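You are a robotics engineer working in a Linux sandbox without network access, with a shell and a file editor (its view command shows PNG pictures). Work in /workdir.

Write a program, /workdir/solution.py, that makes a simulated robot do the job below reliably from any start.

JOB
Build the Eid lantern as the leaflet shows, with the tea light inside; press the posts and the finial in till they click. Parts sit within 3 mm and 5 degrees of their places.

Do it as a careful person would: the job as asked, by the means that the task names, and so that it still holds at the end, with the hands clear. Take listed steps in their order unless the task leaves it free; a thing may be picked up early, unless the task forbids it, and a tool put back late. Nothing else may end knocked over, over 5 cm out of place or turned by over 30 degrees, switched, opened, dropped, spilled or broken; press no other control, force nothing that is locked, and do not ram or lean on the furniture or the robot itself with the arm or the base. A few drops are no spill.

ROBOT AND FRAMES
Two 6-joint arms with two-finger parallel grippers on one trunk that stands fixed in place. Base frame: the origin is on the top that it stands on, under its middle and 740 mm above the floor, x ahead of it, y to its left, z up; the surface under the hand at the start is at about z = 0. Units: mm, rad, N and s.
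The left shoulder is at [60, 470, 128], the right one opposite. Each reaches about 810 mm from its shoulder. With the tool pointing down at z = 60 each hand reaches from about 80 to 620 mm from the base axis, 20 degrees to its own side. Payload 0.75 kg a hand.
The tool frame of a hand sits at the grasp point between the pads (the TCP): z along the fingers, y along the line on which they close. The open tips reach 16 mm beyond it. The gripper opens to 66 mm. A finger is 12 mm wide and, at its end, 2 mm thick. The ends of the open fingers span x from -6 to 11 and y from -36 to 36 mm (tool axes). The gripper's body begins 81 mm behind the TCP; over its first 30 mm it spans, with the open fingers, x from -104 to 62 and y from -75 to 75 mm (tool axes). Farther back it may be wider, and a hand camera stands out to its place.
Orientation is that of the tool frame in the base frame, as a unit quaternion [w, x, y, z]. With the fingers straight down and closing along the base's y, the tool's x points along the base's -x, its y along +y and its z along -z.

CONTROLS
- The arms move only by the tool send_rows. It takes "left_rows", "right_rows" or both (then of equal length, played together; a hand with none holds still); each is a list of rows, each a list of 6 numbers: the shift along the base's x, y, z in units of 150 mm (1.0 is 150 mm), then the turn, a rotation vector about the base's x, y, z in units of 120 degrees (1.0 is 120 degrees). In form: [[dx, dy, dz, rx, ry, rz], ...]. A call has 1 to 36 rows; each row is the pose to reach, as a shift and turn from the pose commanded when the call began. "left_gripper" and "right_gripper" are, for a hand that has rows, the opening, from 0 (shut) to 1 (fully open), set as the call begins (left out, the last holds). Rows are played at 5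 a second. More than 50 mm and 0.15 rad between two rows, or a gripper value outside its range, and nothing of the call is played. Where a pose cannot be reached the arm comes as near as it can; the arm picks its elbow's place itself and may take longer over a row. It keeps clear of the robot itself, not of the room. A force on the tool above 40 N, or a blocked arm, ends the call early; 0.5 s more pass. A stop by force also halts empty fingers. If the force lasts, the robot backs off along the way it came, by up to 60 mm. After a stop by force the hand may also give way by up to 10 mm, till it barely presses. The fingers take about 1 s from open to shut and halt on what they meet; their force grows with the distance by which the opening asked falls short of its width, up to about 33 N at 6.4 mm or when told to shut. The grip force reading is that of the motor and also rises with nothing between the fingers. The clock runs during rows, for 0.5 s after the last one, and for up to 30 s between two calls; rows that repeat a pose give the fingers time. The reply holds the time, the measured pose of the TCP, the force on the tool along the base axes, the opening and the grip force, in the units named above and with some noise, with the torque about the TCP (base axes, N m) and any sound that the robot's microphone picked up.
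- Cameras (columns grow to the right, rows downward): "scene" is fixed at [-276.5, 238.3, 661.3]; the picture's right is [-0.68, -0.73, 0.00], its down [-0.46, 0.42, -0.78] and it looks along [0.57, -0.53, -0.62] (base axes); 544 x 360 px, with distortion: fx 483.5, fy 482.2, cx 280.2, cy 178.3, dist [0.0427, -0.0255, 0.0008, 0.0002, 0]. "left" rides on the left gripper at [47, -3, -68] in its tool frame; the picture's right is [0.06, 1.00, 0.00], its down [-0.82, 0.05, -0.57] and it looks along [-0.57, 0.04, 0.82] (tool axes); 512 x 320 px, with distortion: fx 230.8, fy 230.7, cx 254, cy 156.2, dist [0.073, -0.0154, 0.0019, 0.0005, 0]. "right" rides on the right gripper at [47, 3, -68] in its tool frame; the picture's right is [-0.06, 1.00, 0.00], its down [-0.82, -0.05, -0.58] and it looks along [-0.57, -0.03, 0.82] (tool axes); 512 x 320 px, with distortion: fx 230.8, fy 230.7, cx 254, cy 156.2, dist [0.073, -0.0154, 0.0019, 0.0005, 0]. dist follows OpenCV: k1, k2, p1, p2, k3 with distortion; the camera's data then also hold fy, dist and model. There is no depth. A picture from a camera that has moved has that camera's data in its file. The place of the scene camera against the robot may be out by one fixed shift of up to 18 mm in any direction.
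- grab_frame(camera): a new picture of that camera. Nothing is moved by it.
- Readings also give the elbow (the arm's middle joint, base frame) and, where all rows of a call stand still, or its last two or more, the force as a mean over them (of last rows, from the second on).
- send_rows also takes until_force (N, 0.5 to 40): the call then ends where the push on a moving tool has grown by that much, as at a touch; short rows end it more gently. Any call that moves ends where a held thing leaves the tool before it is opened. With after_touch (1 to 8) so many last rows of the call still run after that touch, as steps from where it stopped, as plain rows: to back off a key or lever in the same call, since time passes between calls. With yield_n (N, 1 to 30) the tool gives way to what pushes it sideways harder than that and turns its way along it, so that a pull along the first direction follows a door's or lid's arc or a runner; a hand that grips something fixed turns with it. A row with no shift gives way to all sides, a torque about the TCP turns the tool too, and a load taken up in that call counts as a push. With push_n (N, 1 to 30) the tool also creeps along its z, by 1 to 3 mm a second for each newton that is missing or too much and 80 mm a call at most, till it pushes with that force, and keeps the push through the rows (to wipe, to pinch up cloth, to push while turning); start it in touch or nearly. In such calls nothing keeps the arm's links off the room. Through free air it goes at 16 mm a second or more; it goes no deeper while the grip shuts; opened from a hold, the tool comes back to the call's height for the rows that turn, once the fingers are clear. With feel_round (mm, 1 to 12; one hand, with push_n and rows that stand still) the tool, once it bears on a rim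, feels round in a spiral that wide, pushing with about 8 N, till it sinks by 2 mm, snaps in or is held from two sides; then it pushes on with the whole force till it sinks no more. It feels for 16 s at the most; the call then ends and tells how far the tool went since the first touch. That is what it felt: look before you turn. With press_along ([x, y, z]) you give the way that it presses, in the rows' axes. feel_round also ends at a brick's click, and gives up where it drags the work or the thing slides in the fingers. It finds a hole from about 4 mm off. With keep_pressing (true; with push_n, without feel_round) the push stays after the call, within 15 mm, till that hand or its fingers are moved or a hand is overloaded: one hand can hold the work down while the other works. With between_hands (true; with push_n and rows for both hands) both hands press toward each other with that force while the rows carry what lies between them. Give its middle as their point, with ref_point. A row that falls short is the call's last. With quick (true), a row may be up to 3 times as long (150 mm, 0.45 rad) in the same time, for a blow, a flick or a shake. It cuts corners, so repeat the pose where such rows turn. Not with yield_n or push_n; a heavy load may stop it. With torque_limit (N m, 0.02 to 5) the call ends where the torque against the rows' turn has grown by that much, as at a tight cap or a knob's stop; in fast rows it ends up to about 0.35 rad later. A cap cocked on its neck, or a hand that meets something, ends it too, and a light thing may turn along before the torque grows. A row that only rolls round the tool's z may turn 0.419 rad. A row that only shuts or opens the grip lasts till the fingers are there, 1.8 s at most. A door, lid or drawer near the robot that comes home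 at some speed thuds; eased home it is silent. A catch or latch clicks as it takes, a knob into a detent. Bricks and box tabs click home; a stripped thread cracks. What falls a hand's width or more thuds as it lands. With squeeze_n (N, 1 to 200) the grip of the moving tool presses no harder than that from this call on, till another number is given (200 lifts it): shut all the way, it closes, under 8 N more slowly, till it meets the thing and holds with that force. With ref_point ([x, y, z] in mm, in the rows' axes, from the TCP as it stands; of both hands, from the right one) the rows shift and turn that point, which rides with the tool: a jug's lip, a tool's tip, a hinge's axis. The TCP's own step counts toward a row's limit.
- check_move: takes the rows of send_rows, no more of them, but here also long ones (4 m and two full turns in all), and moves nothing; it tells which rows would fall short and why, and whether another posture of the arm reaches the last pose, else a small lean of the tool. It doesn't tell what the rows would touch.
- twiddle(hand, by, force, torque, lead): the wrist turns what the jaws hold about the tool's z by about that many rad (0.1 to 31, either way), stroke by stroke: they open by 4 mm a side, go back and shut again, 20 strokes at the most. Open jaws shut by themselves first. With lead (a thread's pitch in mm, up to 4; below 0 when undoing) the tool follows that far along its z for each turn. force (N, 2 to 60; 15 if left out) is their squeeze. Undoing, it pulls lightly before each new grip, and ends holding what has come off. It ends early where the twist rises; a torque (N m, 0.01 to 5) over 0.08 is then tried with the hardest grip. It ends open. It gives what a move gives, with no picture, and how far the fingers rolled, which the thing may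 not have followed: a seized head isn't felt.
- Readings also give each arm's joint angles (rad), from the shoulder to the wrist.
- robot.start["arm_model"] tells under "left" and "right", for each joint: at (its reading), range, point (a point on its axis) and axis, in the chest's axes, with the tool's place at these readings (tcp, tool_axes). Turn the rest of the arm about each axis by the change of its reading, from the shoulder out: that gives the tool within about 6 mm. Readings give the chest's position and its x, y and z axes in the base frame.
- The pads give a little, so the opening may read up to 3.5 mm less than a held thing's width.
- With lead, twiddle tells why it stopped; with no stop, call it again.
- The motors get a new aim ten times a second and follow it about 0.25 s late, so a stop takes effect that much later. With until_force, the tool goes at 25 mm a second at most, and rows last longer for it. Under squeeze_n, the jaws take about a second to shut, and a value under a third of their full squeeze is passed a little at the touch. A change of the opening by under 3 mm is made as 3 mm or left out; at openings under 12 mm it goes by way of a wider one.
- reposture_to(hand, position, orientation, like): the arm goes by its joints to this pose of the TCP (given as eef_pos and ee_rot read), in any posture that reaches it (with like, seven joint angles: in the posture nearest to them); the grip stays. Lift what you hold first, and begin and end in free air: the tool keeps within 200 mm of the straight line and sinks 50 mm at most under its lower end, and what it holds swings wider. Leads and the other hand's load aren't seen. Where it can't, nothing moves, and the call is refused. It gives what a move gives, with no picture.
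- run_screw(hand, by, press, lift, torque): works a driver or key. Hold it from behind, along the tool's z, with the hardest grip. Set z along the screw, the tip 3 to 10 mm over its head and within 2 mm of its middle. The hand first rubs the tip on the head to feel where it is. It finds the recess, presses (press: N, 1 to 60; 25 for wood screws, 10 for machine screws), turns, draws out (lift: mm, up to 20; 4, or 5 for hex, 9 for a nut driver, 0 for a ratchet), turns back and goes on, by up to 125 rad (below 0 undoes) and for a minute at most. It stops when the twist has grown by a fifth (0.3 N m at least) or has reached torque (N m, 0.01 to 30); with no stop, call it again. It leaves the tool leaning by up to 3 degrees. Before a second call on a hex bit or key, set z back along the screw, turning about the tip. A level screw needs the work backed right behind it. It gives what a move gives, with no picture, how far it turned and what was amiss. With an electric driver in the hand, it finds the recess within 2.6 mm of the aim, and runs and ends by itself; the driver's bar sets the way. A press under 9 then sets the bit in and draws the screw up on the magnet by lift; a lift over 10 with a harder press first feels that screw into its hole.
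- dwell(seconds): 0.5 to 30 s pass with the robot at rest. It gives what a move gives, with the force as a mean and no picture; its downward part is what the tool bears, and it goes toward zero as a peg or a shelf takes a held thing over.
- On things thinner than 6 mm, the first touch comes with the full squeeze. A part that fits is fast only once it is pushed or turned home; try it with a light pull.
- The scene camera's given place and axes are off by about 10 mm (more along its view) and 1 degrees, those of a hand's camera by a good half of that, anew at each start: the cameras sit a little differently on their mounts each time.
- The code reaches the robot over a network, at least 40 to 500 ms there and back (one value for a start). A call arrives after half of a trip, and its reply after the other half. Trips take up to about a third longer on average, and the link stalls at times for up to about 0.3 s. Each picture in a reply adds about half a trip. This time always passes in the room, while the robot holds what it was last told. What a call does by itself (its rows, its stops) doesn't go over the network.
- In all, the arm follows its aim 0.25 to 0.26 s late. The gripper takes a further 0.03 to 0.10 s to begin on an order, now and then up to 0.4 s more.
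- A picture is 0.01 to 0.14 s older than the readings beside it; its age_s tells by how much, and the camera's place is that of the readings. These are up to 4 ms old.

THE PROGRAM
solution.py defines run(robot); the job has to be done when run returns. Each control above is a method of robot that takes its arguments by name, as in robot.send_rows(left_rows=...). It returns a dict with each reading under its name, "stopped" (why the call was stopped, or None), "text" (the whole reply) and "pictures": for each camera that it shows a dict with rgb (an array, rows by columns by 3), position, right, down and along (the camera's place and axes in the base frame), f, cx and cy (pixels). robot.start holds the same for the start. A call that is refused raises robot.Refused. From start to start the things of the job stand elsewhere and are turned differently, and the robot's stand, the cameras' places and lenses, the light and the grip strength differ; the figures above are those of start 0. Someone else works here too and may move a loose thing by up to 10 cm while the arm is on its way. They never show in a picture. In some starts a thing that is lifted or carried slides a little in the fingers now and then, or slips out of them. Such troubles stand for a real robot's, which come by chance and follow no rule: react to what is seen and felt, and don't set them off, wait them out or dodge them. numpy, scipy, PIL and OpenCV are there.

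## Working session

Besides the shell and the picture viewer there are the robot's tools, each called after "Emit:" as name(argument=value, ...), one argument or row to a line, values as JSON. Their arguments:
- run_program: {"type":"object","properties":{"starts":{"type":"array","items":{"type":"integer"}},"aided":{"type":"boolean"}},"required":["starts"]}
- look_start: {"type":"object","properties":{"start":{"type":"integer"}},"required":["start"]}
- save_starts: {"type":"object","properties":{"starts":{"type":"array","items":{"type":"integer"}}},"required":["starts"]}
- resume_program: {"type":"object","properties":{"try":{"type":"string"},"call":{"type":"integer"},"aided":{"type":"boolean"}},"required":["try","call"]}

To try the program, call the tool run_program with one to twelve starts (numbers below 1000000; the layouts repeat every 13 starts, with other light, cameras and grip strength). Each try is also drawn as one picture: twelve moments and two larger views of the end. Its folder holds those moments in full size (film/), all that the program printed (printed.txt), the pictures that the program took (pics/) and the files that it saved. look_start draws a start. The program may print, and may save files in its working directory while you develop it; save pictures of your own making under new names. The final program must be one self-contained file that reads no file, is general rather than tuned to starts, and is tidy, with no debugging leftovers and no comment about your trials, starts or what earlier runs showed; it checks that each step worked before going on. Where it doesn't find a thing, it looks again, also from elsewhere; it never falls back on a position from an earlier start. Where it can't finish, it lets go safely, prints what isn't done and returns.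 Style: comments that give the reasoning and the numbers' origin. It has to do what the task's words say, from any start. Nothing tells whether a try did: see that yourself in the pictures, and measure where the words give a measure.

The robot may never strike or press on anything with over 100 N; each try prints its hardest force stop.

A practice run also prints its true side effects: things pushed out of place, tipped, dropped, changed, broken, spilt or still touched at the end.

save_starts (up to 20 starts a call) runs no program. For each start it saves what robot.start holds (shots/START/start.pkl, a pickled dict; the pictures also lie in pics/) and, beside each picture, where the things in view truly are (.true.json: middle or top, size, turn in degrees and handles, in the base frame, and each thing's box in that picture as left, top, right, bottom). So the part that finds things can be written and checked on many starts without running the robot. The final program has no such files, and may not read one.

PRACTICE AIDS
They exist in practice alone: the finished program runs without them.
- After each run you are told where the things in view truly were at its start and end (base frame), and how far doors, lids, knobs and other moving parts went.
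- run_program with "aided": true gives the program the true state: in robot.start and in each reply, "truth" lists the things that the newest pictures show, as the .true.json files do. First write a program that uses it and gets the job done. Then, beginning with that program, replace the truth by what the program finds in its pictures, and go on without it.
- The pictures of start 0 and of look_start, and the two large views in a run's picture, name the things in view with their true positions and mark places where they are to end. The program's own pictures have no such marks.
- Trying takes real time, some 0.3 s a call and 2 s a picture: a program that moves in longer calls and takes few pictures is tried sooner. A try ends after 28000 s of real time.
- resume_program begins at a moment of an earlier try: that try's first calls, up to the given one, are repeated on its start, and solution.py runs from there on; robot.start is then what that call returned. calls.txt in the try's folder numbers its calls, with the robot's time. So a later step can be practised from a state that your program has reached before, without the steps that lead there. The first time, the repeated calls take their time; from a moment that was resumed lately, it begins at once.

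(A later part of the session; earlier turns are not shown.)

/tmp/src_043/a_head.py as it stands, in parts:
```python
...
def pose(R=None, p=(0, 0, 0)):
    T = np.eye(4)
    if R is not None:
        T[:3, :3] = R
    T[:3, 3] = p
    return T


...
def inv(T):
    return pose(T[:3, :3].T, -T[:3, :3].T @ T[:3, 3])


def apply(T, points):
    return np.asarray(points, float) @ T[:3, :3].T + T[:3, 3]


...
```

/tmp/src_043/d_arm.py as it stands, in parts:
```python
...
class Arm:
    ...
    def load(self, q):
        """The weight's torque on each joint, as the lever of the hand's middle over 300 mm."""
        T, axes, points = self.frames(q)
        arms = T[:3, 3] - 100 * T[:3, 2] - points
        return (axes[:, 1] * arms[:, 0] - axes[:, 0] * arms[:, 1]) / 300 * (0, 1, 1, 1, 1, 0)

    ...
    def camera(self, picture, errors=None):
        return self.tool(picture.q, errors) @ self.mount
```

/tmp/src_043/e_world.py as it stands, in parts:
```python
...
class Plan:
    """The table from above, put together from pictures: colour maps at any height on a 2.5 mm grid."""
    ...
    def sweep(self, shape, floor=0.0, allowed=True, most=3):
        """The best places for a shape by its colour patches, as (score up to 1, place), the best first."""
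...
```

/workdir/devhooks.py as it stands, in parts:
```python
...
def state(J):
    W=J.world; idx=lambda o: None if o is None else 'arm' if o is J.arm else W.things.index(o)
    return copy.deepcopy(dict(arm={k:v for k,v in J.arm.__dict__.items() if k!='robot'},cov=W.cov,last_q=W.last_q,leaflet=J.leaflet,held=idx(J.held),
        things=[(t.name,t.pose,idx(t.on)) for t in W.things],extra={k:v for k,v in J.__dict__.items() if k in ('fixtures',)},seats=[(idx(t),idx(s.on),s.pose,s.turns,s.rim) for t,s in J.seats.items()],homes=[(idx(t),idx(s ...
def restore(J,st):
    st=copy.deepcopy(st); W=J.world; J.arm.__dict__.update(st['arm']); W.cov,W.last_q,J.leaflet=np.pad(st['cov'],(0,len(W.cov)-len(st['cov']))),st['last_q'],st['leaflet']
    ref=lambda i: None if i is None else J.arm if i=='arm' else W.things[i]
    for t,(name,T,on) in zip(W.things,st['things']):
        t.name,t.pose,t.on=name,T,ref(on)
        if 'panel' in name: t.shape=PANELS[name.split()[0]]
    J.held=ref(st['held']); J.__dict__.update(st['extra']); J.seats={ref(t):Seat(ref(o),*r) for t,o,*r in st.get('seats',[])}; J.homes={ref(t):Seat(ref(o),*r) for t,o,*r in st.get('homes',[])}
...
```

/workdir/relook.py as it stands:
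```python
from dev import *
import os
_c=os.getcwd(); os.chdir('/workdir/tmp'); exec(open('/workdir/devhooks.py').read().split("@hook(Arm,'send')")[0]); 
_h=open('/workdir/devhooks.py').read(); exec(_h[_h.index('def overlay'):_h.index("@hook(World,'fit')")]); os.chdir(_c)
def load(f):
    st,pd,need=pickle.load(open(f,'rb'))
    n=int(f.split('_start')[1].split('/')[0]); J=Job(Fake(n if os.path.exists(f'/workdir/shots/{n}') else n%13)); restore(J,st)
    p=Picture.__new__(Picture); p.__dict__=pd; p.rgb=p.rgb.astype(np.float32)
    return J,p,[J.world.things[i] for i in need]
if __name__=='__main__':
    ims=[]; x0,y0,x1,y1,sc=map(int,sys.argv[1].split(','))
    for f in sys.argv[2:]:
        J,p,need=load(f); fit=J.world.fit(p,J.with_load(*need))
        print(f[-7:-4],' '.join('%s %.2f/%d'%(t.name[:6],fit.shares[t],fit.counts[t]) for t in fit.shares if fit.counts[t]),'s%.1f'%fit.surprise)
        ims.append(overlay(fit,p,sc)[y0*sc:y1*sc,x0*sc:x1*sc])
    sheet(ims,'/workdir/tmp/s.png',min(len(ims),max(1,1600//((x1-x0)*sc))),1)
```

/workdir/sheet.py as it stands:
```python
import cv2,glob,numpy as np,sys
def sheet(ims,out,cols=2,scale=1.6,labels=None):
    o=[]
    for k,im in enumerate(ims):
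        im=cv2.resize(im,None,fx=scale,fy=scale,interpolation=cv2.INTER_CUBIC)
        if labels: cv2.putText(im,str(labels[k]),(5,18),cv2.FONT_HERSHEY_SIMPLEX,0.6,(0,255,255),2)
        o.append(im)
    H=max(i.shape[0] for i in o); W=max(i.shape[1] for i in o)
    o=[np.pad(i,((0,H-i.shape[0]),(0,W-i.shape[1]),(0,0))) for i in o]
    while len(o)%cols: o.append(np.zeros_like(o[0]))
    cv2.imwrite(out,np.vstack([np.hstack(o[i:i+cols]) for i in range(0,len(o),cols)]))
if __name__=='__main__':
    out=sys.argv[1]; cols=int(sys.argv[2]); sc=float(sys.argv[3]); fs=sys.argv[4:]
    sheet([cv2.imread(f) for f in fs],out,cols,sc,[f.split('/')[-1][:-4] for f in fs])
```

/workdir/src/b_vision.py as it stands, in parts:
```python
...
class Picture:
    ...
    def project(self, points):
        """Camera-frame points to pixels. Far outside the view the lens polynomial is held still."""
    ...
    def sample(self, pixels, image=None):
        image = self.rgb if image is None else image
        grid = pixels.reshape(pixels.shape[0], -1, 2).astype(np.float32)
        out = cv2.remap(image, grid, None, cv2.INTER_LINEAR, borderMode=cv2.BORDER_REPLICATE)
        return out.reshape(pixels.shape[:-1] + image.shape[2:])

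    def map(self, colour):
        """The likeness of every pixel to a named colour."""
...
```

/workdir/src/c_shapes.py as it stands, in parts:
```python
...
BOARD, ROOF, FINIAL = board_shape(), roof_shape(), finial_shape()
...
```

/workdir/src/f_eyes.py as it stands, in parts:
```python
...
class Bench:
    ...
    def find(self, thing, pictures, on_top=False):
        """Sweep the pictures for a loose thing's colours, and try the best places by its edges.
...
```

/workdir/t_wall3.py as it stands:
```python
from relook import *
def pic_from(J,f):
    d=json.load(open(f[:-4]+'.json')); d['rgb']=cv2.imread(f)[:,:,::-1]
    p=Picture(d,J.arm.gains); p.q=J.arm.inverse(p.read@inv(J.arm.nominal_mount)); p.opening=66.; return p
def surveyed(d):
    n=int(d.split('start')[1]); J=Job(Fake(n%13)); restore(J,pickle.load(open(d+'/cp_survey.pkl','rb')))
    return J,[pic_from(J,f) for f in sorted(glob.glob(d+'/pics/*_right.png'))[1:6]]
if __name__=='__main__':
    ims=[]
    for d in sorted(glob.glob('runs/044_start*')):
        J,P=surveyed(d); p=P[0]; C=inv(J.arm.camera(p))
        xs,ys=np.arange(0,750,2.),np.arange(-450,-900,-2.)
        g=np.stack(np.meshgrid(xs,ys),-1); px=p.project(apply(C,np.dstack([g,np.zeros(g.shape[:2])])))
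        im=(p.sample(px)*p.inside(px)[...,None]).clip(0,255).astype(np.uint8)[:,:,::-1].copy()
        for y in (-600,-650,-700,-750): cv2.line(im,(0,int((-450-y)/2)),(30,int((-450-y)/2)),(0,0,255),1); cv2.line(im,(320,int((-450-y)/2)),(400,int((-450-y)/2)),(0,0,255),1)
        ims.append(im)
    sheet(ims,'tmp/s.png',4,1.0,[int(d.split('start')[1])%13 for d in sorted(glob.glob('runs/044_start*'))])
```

```bash
cd /workdir && sed -n '8,26p;346,480p' runs/049_start57/log.txt | cut -c1-210 | grep -v ' inch ' | sed 's/stops so far.*//'
```

```text
== checkpoint survey call 12 t 17.6
 13   30.0 travel   tool [401.4 -75.6  77.1] F [0.8 0.6 1.8] o56.0  
 14   look tea li 0.93/116 s0.4   -> tool [401.  -75.8  76.8]
 15   32.2 straight tool [401.6 -76.   36.9] F [ 1.3 -0.6  1.6] o56.0  
 16   look tea li 0.78/153 s2.0   -> tool [401.8 -76.   36.7]
 17   34.1 straight tool [402.5 -76.1  24.6] F [0.6 0.6 1. ] o56.0  
 20   39.4 grip     tool [401.6 -76.8  14.6] F [1.  0.9 3.3] o36.3  
 21   41.5 !! LOST tea light held [133.73  67.17  19.94] [-0.52  0.19  1.76] o8.4 stopped in row 6 (right hand): the held thing left the tool; the commanded pose is now the measured one 
 22   43.6 rise     tool [403.8 -73.   87.4] F [ 0.5  0.  -0.5] o8.2  
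 23   !! SEARCH tea light
!! MOVED battery tea light [408. -83.  72.] -> [410. -80. 222.] yaw -78.0 tilt 6
 25   48.7 rise     tool [402.3 -74.2 238.4] F [1.8 2.2 1.2] o8.2  
!! MOVED battery tea light [410. -80. 222.] -> [416. -21.  18.] yaw -78.0 tilt 0
 26   51.4 travel   tool [ 400.7 -119.1  236.6] F [4.1 3.5 2.6] o65.7  heard: thud
   found tea light [406.38 -15.52   0.37   0.39  -0.13  -0.  ]
== checkpoint 00 call 27 t 51.4
== checkpoint 01 call 27 t 51.4
  seated roof [ 0.64  0.34 -0.41 -0.1   0.19  0.42]
== checkpoint 11 call 332 t 560.8
333  567.6 travel   tool [  85.1 -325.3   75.6] F [ 0.7  2.3 -0.4] o27.0  
334   look finial 0.91/58 s1.2   -> tool [  85.  -325.3   75.8]
!! MOVED crescent finial [  93. -329.    9.] -> [ 124. -290.    9.] yaw 141.0 tilt 92
335  570.4 straight tool [  84.8 -325.6   32.9] F [-0.7  1.1  1.3] o27.0  
336   look finial 0.00/134 s0.2 MISSING ['finial', 'finial']  -> tool [  84.4 -326.    32.9]
336   look finial 0.00/132 s0.8 MISSING ['finial', 'finial']  -> tool [  84.4 -326.    32.9]
336   !! SEARCH finial
338  576.9 rise     tool [  84.7 -325.9  238.6] F [ 0.1  0.  -1.9] o27.0  
339  584.4 travel   tool [ 149.5 -219.7  279.9] F [-2.1 -2.2 -2. ] o65.9  
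   found finial [ 108.26 -297.48    7.81   26.72  107.73   97.87]
   !! Trouble the hand finds no way to take the finial
   !! SHOVE finial [ 108.26 -297.48    7.81]
341  592.7 travel   tool [ 125.2 -308.7   51.6] F [ 1.   1.5 -0.5] o0.0  
342   look finial 0.93/28 s1.2   -> tool [ 124.9 -308.    51.9]
343  594.9 straight tool [ 125.9 -308.5   26.2] F [0.2 0.6 1.8] o0.0  
!! MOVED crescent finial [ 124. -290.    9.] -> [ 108. -263.    9.] yaw -155.0 tilt 92
346  601.0 straight tool [ 103.8 -219.3   19.1] F [ 0.  -2.1  0.6] o0.0  
347  603.1 rise     tool [ 103.5 -219.7   63.5] F [-0.1 -0.7 -1.3] o0.0  
347   !! SEARCH finial
349  608.2 rise     tool [ 101.5 -219.7  239.8] F [ 0.2 -0.3 -1.4] o0.0  
350  612.4 travel   tool [ 149.7 -219.7  279.9] F [-1.2 -1.8 -1.5] o65.9  
   found finial [ 104.94 -271.95    8.49   21.49 -115.2  -109.44]
   shoved to [ 104.94 -271.95    8.49]
352  618.1 travel   tool [  99.4 -259.5   75.3] F [0.5 0.8 1.5] o27.0  
353   look finial 0.79/63 s1.4   -> tool [  98.2 -259.2   75.8]
354  620.9 straight tool [  99.4 -262.1   32.9] F [-0.8  0.9  0.8] o27.0  
355   look finial 0.72/130 s4.2   -> tool [  99.8 -263.2   32.8]
356  622.9 straight tool [ 100.1 -261.9   21.5] F [0.  0.2 1. ] o27.0  
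359  626.9 relax    tool [ 100.3 -261.7   16.2] F [ 0.3 -0.1  3. ] o27.0  
360  629.0 grip     tool [  99.8 -261.9   16.2] F [-0.5 -0.4  2.4] o16.5  
361  631.1 straight held [-153.48 -127.92   28.51] [89.47 19.68 25.04] F [ 0.1 -0.1 -2. ] o16.5  
362  636.0 !! LOST finial held [-154.22 -126.66  178.92] [89.37 19.54 25.66] o0.0 stopped in row 8 (right hand): the held thing left the tool; the commanded pose is now the measured one : thud
stopped in row 8 (right hand): th
363  638.1 rise     tool [  99.7 -259.5  234.3] F [-0.3 -0.8 -1.4] o0.0  
364   !! SEARCH finial
   found finial [ 195.51 -446.92   16.06  -66.99  -63.38  -74.91]
366  644.2 travel   tool [ 212.  -434.9   84.4] F [1.  1.4 0.6] o27.0  
367   look finial 0.59/17 s1.4   -> tool [ 211.7 -435.5   84.8]
368  647.0 straight tool [ 204.5 -437.    41.2] F [-0.6 -0.3  1.3] o27.0  
369   look finial 0.39/38 s1.3 MISSING ['finial', 'finial']  -> tool [ 204.4 -437.5   41.3]
369   look finial 0.51/43 s0.7   -> tool [ 204.4 -437.5   41.3]
370  649.6 straight tool [ 204.4 -436.8   39.4] F [-0.4  1.8  5.6] o26.4 stopped in row 3 (right hand): the force on the tool passed its limit at 46 N (the readings are from after the stop); the commanded pose 
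373  653.7 relax    tool [ 203.  -435.6   39.5] F [-0.3 -1.2 -1.8] o23.9  
374  655.8 grip     tool [ 202.6 -434.8   40. ] F [-0.3 -0.8 -1.3] o0.0  
375  658.1 grip     tool [ 202.9 -434.3   40.2] F [-0.6 -0.7 -0.7] o27.0  
   !! Trouble the hand finds no way to take the finial
   !! SHOVE finial [ 196.28 -448.76   12.2 ]
375   !! SEARCH finial
   found finial [ 212.92 -429.72   13.13   68.55  -73.96  -71.31]
   shoved to [ 212.92 -429.72   13.13]
   !! Trouble the hand finds no way to take the finial
   !! SHOVE finial [ 212.92 -429.72   13.13]
376   !! SEARCH finial
378  666.8 rise     tool [ 204.4 -433.4  243.2] F [-0.8 -1.3 -2. ] o27.0  
380  674.3 travel   tool [ 220.5 -329.1  290.4] F [-0.9 -1.5 -1. ] o65.9  
382  679.6 travel   tool [ 299.8 -399.4  280.3] F [-2.8  0.7 -1.4] o65.9  
   found finial [ 108.31 -267.24   11.73   14.93 -117.37 -111.75]
   shoved to [ 108.31 -267.24   11.73]
384  686.4 travel   tool [ 103.2 -252.7   78.6] F [-0.2  1.9  0.9] o27.0  
385   look finial 0.85/110 s1.3   -> tool [ 103. -253.   79.]
386  689.2 straight tool [ 101.6 -250.9   34. ] F [0.9 0.  1.4] o27.0  
387   look finial 0.77/124 s0.5   -> tool [ 101.5 -250.8   33.9]
388  691.1 straight tool [ 103.2 -250.2   21.6] F [-1.   0.8  1.1] o27.0  
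391  695.8 grip     tool [ 101.2 -250.8   14.4] F [ 0.  -0.2  7.5] o16.5  
392  697.9 straight held [-154.23 -122.06   28.75] [92.18 12.31 19.87] F [-1.   0.1 -1.3] o16.3  
393  702.3 travel   held [-128.88 -102.99   32.76] [ 91.56 -12.39 -11.95] F [-0.3  0.9  1.1] o16.3  
394   look finial 0.79/113 s1.8  grip [-1.15  0.03  0.95 -0.03 -0.97  0.39] -> held [-130.6  -102.68   31.82] [ 90.52 -12.55 -12.24]
395  704.8 straight held [-129.78 -102.19   16.61] [ 90.9  -12.67 -12.5 ] F [0.6 1.3 1.2] o16.3  
400  711.5 relax    held [-129.39 -104.69    8.06] [ 91.46 -12.8  -12.38] F [ 0.1 -1.1  3.3] o16.3  
401  713.2 grip     held [-129.25 -103.      8.8 ] [ 91.35 -12.51 -12.65] F [0.  0.6 0.9] o27.4  
402  715.3 rise     tool [ 115.3 -247.1   59.1] F [ 0.3  0.1 -1.1] o27.4  
403  722.0 travel   tool [ 119.1 -246.1   76.5] F [ 0.6 -2.4 -1.3] o27.4  
404   look finial 0.91/47 s1.9   -> tool [ 117.9 -246.1   77.2]
405  724.8 straight tool [ 118.3 -245.9   32.8] F [-0.3  0.1  0.9] o27.4  
406   look finial 0.73/131 s4.8   -> tool [ 119.1 -246.6   32.6]
407  726.7 straight tool [ 118.2 -246.6   21.6] F [-0.4  0.6  1.7] o27.4  
410  730.8 relax    tool [ 118.6 -246.4   16.8] F [-0.4 -0.3  0.7] o27.4  
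411  732.9 grip     tool [ 118.5 -246.3   16.8] F [ 0.3 -0.6 -0. ] o16.3  
412  735.0 straight held [-129.84 -104.28   28.03] [ 89.43 -14.88  -8.47] F [-0.8 -0.9 -2.7] o16.3  
413  742.9 travel   held [  1.18  -0.53 203.15] [ 0.08 -0.44  0.31] F [-2.9 -2.4 -0.6] o16.3  
414   look roof 0.93/138 finial 0.71/123 s3.6  grip [ 1.53 -0.16 -2.28  2.55  1.63 -1.36] -> held [  2.14  -0.61 204.66] [-1.7  -0.62  2.87]
415  745.8 straight held [  1.02   0.44 189.87] [ 0.03 -0.44  0.53] F [3.2 3.  0.7] o16.3  
416   look roof 0.93/171 finial 0.75/122 s2.0  grip [ 0.25  0.03 -0.36  0.43  0.22 -0.2 ] -> held [  1.21  -0.32 190.8 ] [-0.29 -0.33  1.05]
428  762.9 push     held [  0.29  -0.11 175.74] [0.54 0.3  0.65] F [0.3 0.5 5.2] o16.3  
429   look roof 0.96/213 finial 0.65/124 s1.1  grip [ 0.19  0.04 -0.42  0.3   0.02 -0.22] -> held [  0.74   0.33 176.02] [0.5  0.34 1.  ]
430  766.1 relax    held [  0.66   0.36 176.02] [0.49 0.34 1.01] F [2.  0.2 3.3] o16.3  
431  768.1 grip     held [  1.17   0.1  175.69] [0.64 0.27 0.92] F [1.2 0.9 0.3] o36.5  
432  770.2 rise     tool [ 271.9 -152.7  229.4] F [-0.1 -0.2 -2.2] o36.5  
433  775.1 travel   tool [ 169.8 -145.6  251.7] F [1.  1.1 0.1] o36.5  
434   look base 1.00/3 post 1.00/8 roof 0.87/283 finial 0.58/85 s1.6   -> tool [ 169.9 -145.7  251.6]
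435  778.5 travel   tool [ 262.4 -148.2  268.9] F [-1.4 -3.4 -2.8] o28.3  
436   look roof 0.98/276 finial 0.57/72 s1.1   -> tool [ 262.4 -148.1  269. ]
437  781.6 straight tool [ 262.7 -147.2  228. ] F [1.9 3.4 1.5] o28.3  
438   look roof 0.97/280 finial 0.50/90 s1.8   -> tool [ 262.8 -147.7  227.8]
439  783.7 straight tool [ 263.3 -147.7  214.1] F [1.1 0.6 0.9] o28.3  
443  789.9 grip     tool [ 263.1 -147.6  206. ] F [0.6 0.4 3. ] o1.9  
444  791.6 push     held [  0.44   0.04 173.24] [ 0.21  0.23 -0.41] F [ 1.2  1.8 15.6] o1.9  
445  793.3 push     held [  0.25   0.35 172.56] [ 0.05  0.24 -0.25] F [ 2.   3.5 18.3] o1.9  heard: snap 
446  796.4 relax    held [ -0.01  -0.13 172.76] [ 0.13  0.15 -0.41] F [ 0.2  0.1 -1. ] o1.9  
447  798.8 grip     held [  0.09  -0.02 172.96] [ 0.13  0.15 -0.41] F [-0.1 -0.7 -0.8] o35.9  
448  800.9 rise     tool [ 261.9 -148.3  251.7] F [-1.3 -2.  -1.4] o35.9  
449  803.1 travel   tool [ 167.6 -143.8  251.1] F [1.1 0.9 1.5] o35.9  
450   look base 1.00/3 post 1.00/8 roof 0.91/281 finial 0.55/83 s1.8   -> tool [ 167.7 -144.   251.4]
  seated finial [-0.01  0.1  -0.07 -0.04 -0.01  0.1 ]
== checkpoint 12 call 450 t 803.1
```

```bash
cd /workdir && ls runs/049_start57/pics | sed -n '1,60p' | tr '\n' ' '; ls runs/049_start57/fit_0[12]* runs/049_start57/fit_3[3-9]*| tr '\n' ' '
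```

```text
000_left.json 000_left.png 000_right.json 000_right.png 000_scene.json 000_scene.png 005_right.json 005_right.png 007_right.json 007_right.png 010_right.json 010_right.png 012_right.json 012_right.png 015_right.json 015_right.png 018_right.json 018_right.png 020_right.json 020_right.png 030_right.json 030_right.png 034_right.json 034_right.png 037_right.json 037_right.png 039_right.json 039_right.png 049_right.json 049_right.png 051_right.json 051_right.png 062_right.json 062_right.png 071_right.json 071_right.png 074_right.json 074_right.png 084_right.json 084_right.png 087_right.json 087_right.png 097_right.json 097_right.png 105_right.json 105_right.png 107_right.json 107_right.png 116_right.json 116_right.png 118_right.json 118_right.png 127_right.json 127_right.png 134_right.json 134_right.png 137_right.json 137_right.png 146_right.json 146_right.png runs/049_start57/fit_012.jpg runs/049_start57/fit_014.jpg runs/049_start57/fit_016.jpg runs/049_start57/fit_029.jpg runs/049_start57/fit_332.jpg runs/049_start57/fit_334.jpg runs/049_start57/fit_336.jpg runs/049_start57/fit_342.jpg runs/049_start57/fit_353.jpg runs/049_start57/fit_355.jpg runs/049_start57/fit_367.jpg runs/049_start57/fit_369.jpg runs/049_start57/fit_385.jpg runs/049_start57/fit_387.jpg runs/049_start57/fit_394.jpg 
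```

```bash
cd /workdir && d=runs/049_start57; P=($(ls $d/pics/*_right.png)); grep grab_frame $d/calls.txt | awk '{print NR": "$1}' | tr '\n' ' ' | cut -c1-1200; echo; ls $d/pics/*_right.png | tail -32 | xargs -n1 basename | tr '\n' ' '; python3 - <<'E'
import glob,cv2
from sheet import sheet
d='runs/049_start57'
calls=[int(l.split()[0]) for l in open(d+'/calls.txt') if 'grab_frame' in l]
P=sorted(glob.glob(d+'/pics/*_right.png'))[1:]
m=dict(zip(calls,P)); print(len(calls),len(P))
want=[c for c in calls if c in (24,) or 363<=c<=383]
print(want)
ims=[cv2.resize(cv2.imread(m[c]),None,fx=1.25,fy=1.25) for c in want]
sheet(ims,'/tmp/a.png',3,1,want)
E
```

```text
1: 4 2: 6 3: 8 4: 10 5: 12 6: 14 7: 16 8: 24 9: 27 10: 29 11: 31 12: 38 13: 40 14: 49 15: 56 16: 58 17: 66 18: 68 19: 77 20: 83 21: 85 22: 92 23: 94 24: 102 25: 108 26: 110 27: 118 28: 120 29: 129 30: 136 31: 138 32: 144 33: 146 34: 153 35: 158 36: 160 37: 162 38: 168 39: 170 40: 182 41: 194 42: 196 43: 198 44: 208 45: 210 46: 220 47: 231 48: 233 49: 235 50: 242 51: 244 52: 257 53: 268 54: 270 55: 272 56: 280 57: 282 58: 292 59: 303 60: 305 61: 307 62: 314 63: 316 64: 327 65: 332 66: 334 67: 336 68: 337 69: 340 70: 342 71: 348 72: 351 73: 353 74: 355 75: 365 76: 367 77: 369 78: 376 79: 377 80: 381 81: 383 82: 385 83: 387 84: 394 85: 404 86: 406 87: 414 88: 416 89: 429 90: 434 91: 436 92: 438 93: 450 

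359_right.png 361_right.png 373_right.png 378_right.png 380_right.png 383_right.png 384_right.png 387_right.png 389_right.png 396_right.png 399_right.png 401_right.png 403_right.png 414_right.png 416_right.png 418_right.png 425_right.png 426_right.png 431_right.png 433_right.png 435_right.png 437_right.png 444_right.png 455_right.png 457_right.png 465_right.png 467_right.png 481_right.png 486_right.png 488_right.png 490_right.png 503_right.png 93 93
[24, 365, 367, 369, 376, 377, 381, 383]
```

View /tmp/a.png

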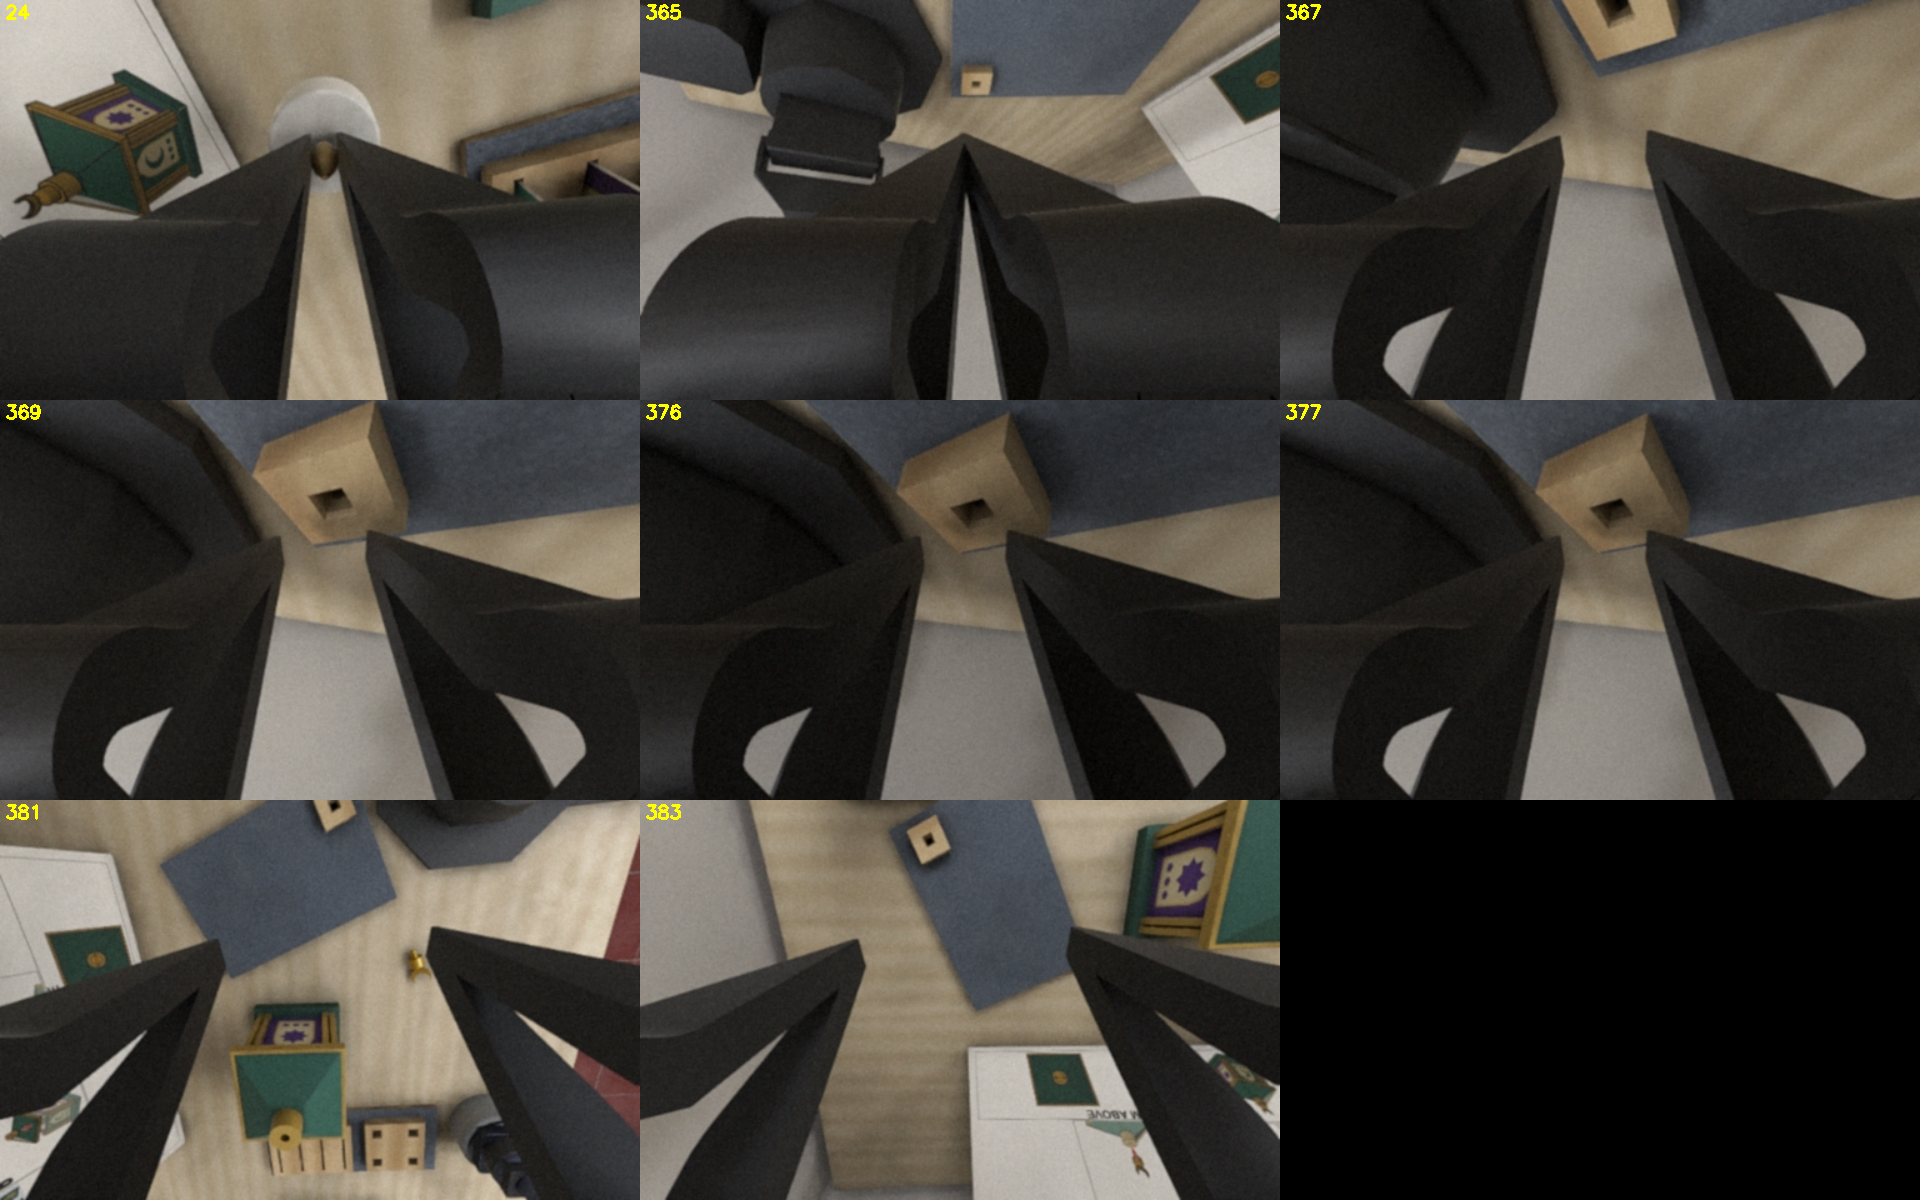

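```bash
cd /workdir && cat > t_fin.py <<'E'
from t_wall3 import *
def goldness(J,p,T):
    pts=apply(inv(J.arm.camera(p))@T,[(0,0,z) for z in (2,5,8,11)]); px=p.project(pts)
    return [float(p.sample(px[None],p.map(c))[0].mean()) for c in ('gold','wood')]
def sw(J,P):
    plan=Plan(J.arm,P,*J.AREA,None)
    return plan.sweep(FINIAL,4,np.linalg.norm(plan.xy,axis=2)>55,6)
for d in sorted(glob.glob('runs/044_start*')+glob.glob('runs/049_start*')):
    if d.endswith('56'): continue
    J,P=surveyed(d); c=J.finial.pose[:2,3]
    H=apply(J.board.pose,(40,-85,0))[:2] if J.board.pose is not None else np.zeros(2)
    print(d[-7:],J.board.pose is not None,' '.join('%.2f%s'%(s,'*' if np.linalg.norm(T[:2,3]-c)<30 else 'H' if np.linalg.norm(T[:2,3]-H)<35 else '') for s,T in sw(J,P)))
d='runs/049_start57'
calls=[int(l.split()[0]) for l in open(d+'/calls.txt') if 'grab_frame' in l]
m=dict(zip(calls,sorted(glob.glob(d+'/pics/*_right.png'))[1:]))
J,p,_=load(d+'/look_367.pkl')
for c,o in ((365,0),(376,27),(377,27),(381,66),(340,66),(351,66)):
    p=pic_from(J,m[c]); p.opening=o
    print(c,[('%.2f'%s,T[:2,3]) for s,T in sw(J,[p])][:3])
E
python3 t_fin.py
```

```text
start43 True 0.63* 0.57 0.51 0.51 0.51 0.51
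start44 True 0.72* 0.66 0.65 0.63 0.60 0.59
start45 True 0.67* 0.61 0.58 0.57 0.56* 0.53
start46 True 0.69* 0.66 0.62 0.61 0.61 0.59
start47 True 0.65* 0.64 0.52 0.51 0.49 0.48*
start48 True 0.66* 0.57 0.56 0.52 0.51 0.46
start49 True 0.70* 0.63 0.58 0.56 0.55 0.51
start50 True 0.72* 0.68 0.58 0.54 0.53 0.52
start51 True 0.70* 0.66 0.59 0.58 0.57 0.51
start52 True 0.71* 0.61 0.59 0.58 0.53* 0.52
start53 True 0.71* 0.58 0.57* 0.56 0.55 0.55
start54 True 0.68 0.68 0.65 0.64* 0.64 0.62
start55 True 0.62* 0.54 0.49 0.47 0.47 0.47
start57 True 0.73* 0.63 0.57 0.56 0.55 0.54
start58 True 0.69* 0.60 0.59 0.57 0.56 0.54
start59 True 0.71* 0.66 0.64 0.60 0.52 0.52
start60 True 0.66 0.64 0.62 0.61* 0.54 0.54
start61 True 0.69* 0.58 0.50 0.47 0.46 0.42
start62 True 0.71* 0.63 0.60 0.55 0.49 0.48
start63 True 0.74* 0.65 0.56 0.55 0.53 0.51
start64 True 0.69 0.67* 0.62 0.61 0.59 0.49
start65 True 0.72* 0.61 0.56 0.55 0.54 0.51
start66 True 0.71* 0.66 0.64 0.60 0.57* 0.57
365 [('0.54', array([ 530. , -302.5])), ('0.36', array([ 500., -300.])), ('0.15', array([ 155. , -657.5]))]
376 [('0.14', array([ 225., -460.])), ('0.13', array([ 212.5, -430. ])), ('0.12', array([ 180., -425.]))]
377 [('0.15', array([ 245. , -462.5])), ('0.14', array([ 215., -455.])), ('0.11', array([ 122.5, -425. ]))]
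381 [('0.72', array([277.5, -20. ])), ('0.71', array([307.5, -22.5])), ('0.68', array([ 220., -175.]))]
340 [('0.71', array([ 107.5, -295. ])), ('0.68', array([ 352.5, -120. ])), ('0.66', array([340. , -92.5]))]
351 [('0.69', array([340., -95.])), ('0.67', array([ 352.5, -122.5])), ('0.60', array([ 105. , -272.5]))]
```

```bash
cd /workdir && cat > t_fin2.py <<'E'
from t_wall3 import *
S=[]
_s=Plan.sweep
def sweep(s,*a,**k):
    r=_s(s,*a,**k); S[:]=r; return r
Plan.sweep=sweep
for d in sorted(glob.glob('runs/044_start*')+glob.glob('runs/049_start*')):
    if d.endswith('56'): continue
    J,P=surveyed(d); out=[]
    for t in (J.base,J.rack,J.roof,J.tea_light,J.finial,J.board):
        c=t.pose[:2,3].copy(); st=state(J)
        J.find(t,P); out.append(t.name[:4]+' '+'/'.join('%.2f%s'%(s,'*' if np.linalg.norm(T[:2,3]-c)<30 else '') for s,T in S[:2])); restore(J,st)
    print(d[-7:],'  '.join(out),flush=True)
E
python3 t_fin2.py
```

```text
start43 base 0.52*/0.38  rack 0.50*/0.42  roof 0.64*/0.25  tea  0.46*/0.29  fini 0.63*/0.57  boar 0.56*/0.31
start44 base 0.50*/0.19  rack 0.42*/0.36  roof 0.63*/0.33  tea  0.40*/0.28  fini 0.72*/0.66  boar 0.55*/0.30
start45 base 0.52*/0.19*  rack 0.44*/0.31  roof 0.63*/0.24  tea  0.57*/0.26  fini 0.67*/0.56*  boar 0.58*/0.33
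start46 base 0.53*/0.34  rack 0.45*/0.33  roof 0.63*/0.23  tea  0.54*/0.26  fini 0.69*/0.65  boar 0.47*/0.27
start47 base 0.49*/0.39  rack 0.47*/0.35  roof 0.64*/0.29  tea  0.44*/0.27  fini 0.65*/0.64  boar 0.52*/0.36
start48 base 0.54*/0.37  rack 0.48*/0.39  roof 0.58*/0.33  tea  0.48*/0.33  fini 0.66*/0.56  boar 0.50*/0.32
start49 base 0.54*/0.20  rack 0.50*/0.34  roof 0.64*/0.26  tea  0.53*/0.23  fini 0.70*/0.63  boar 0.71*/0.42
start50 base 0.55*/0.36  rack 0.47*/0.36  roof 0.63*/0.29  tea  0.46*/0.25  fini 0.72*/0.68  boar 0.66*/0.38
start51 base 0.51*/0.19  rack 0.43*/0.32  roof 0.64*/0.28  tea  0.58*/0.30  fini 0.70*/0.66  boar 0.58*/0.29
start52 base 0.52*/0.19  rack 0.43*/0.30  roof 0.63*/0.26  tea  0.56*/0.27  fini 0.71*/0.61  boar 0.60*/0.30
start53 base 0.53*/0.40  rack 0.47*/0.37  roof 0.60*/0.28  tea  0.40*/0.26  fini 0.71*/0.58  boar 0.53*/0.37
start54 base 0.55*/0.38  rack 0.51*/0.32  roof 0.66*/0.31  tea  0.48*/0.25  fini 0.68/0.64*  boar 0.49*/0.37*
start55 base 0.53*/0.38  rack 0.50*/0.35  roof 0.64*/0.24  tea  0.49*/0.29  fini 0.62*/0.49  boar 0.56*/0.39
start57 base 0.49*/0.18  rack 0.42*/0.34  roof 0.63*/0.25  tea  0.40*/0.28  fini 0.73*/0.63  boar 0.55*/0.30
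start58 base 0.54*/0.19*  rack 0.43*/0.33  roof 0.61*/0.25  tea  0.58*/0.25  fini 0.69*/0.59  boar 0.57*/0.32
start59 base 0.55*/0.32  rack 0.47*/0.37  roof 0.65*/0.34  tea  0.54*/0.28  fini 0.71*/0.66  boar 0.49*/0.29
start60 base 0.52*/0.36  rack 0.46*/0.37  roof 0.67*/0.33  tea  0.47*/0.29  fini 0.66/0.64  boar 0.56*/0.39
start61 base 0.55*/0.35  rack 0.46*/0.37  roof 0.56*/0.32  tea  0.49*/0.36  fini 0.69*/0.58  boar 0.49*/0.32
start62 base 0.54*/0.21  rack 0.46*/0.32  roof 0.63*/0.29  tea  0.54*/0.26  fini 0.71*/0.63  boar 0.69*/0.40
start63 base 0.52*/0.37  rack 0.45*/0.34  roof 0.60*/0.30  tea  0.40*/0.22  fini 0.74*/0.65  boar 0.62*/0.35
start64 base 0.52*/0.19*  rack 0.42*/0.32  roof 0.67*/0.26  tea  0.63*/0.27  fini 0.69/0.67*  boar 0.58*/0.28
start65 base 0.52*/0.19  rack 0.44*/0.33  roof 0.63*/0.32  tea  0.57*/0.29  fini 0.72*/0.61  boar 0.60*/0.30
start66 base 0.58*/0.38  rack 0.49*/0.40  roof 0.63*/0.27  tea  0.40*/0.26  fini 0.71*/0.66  boar 0.56*/0.37
```

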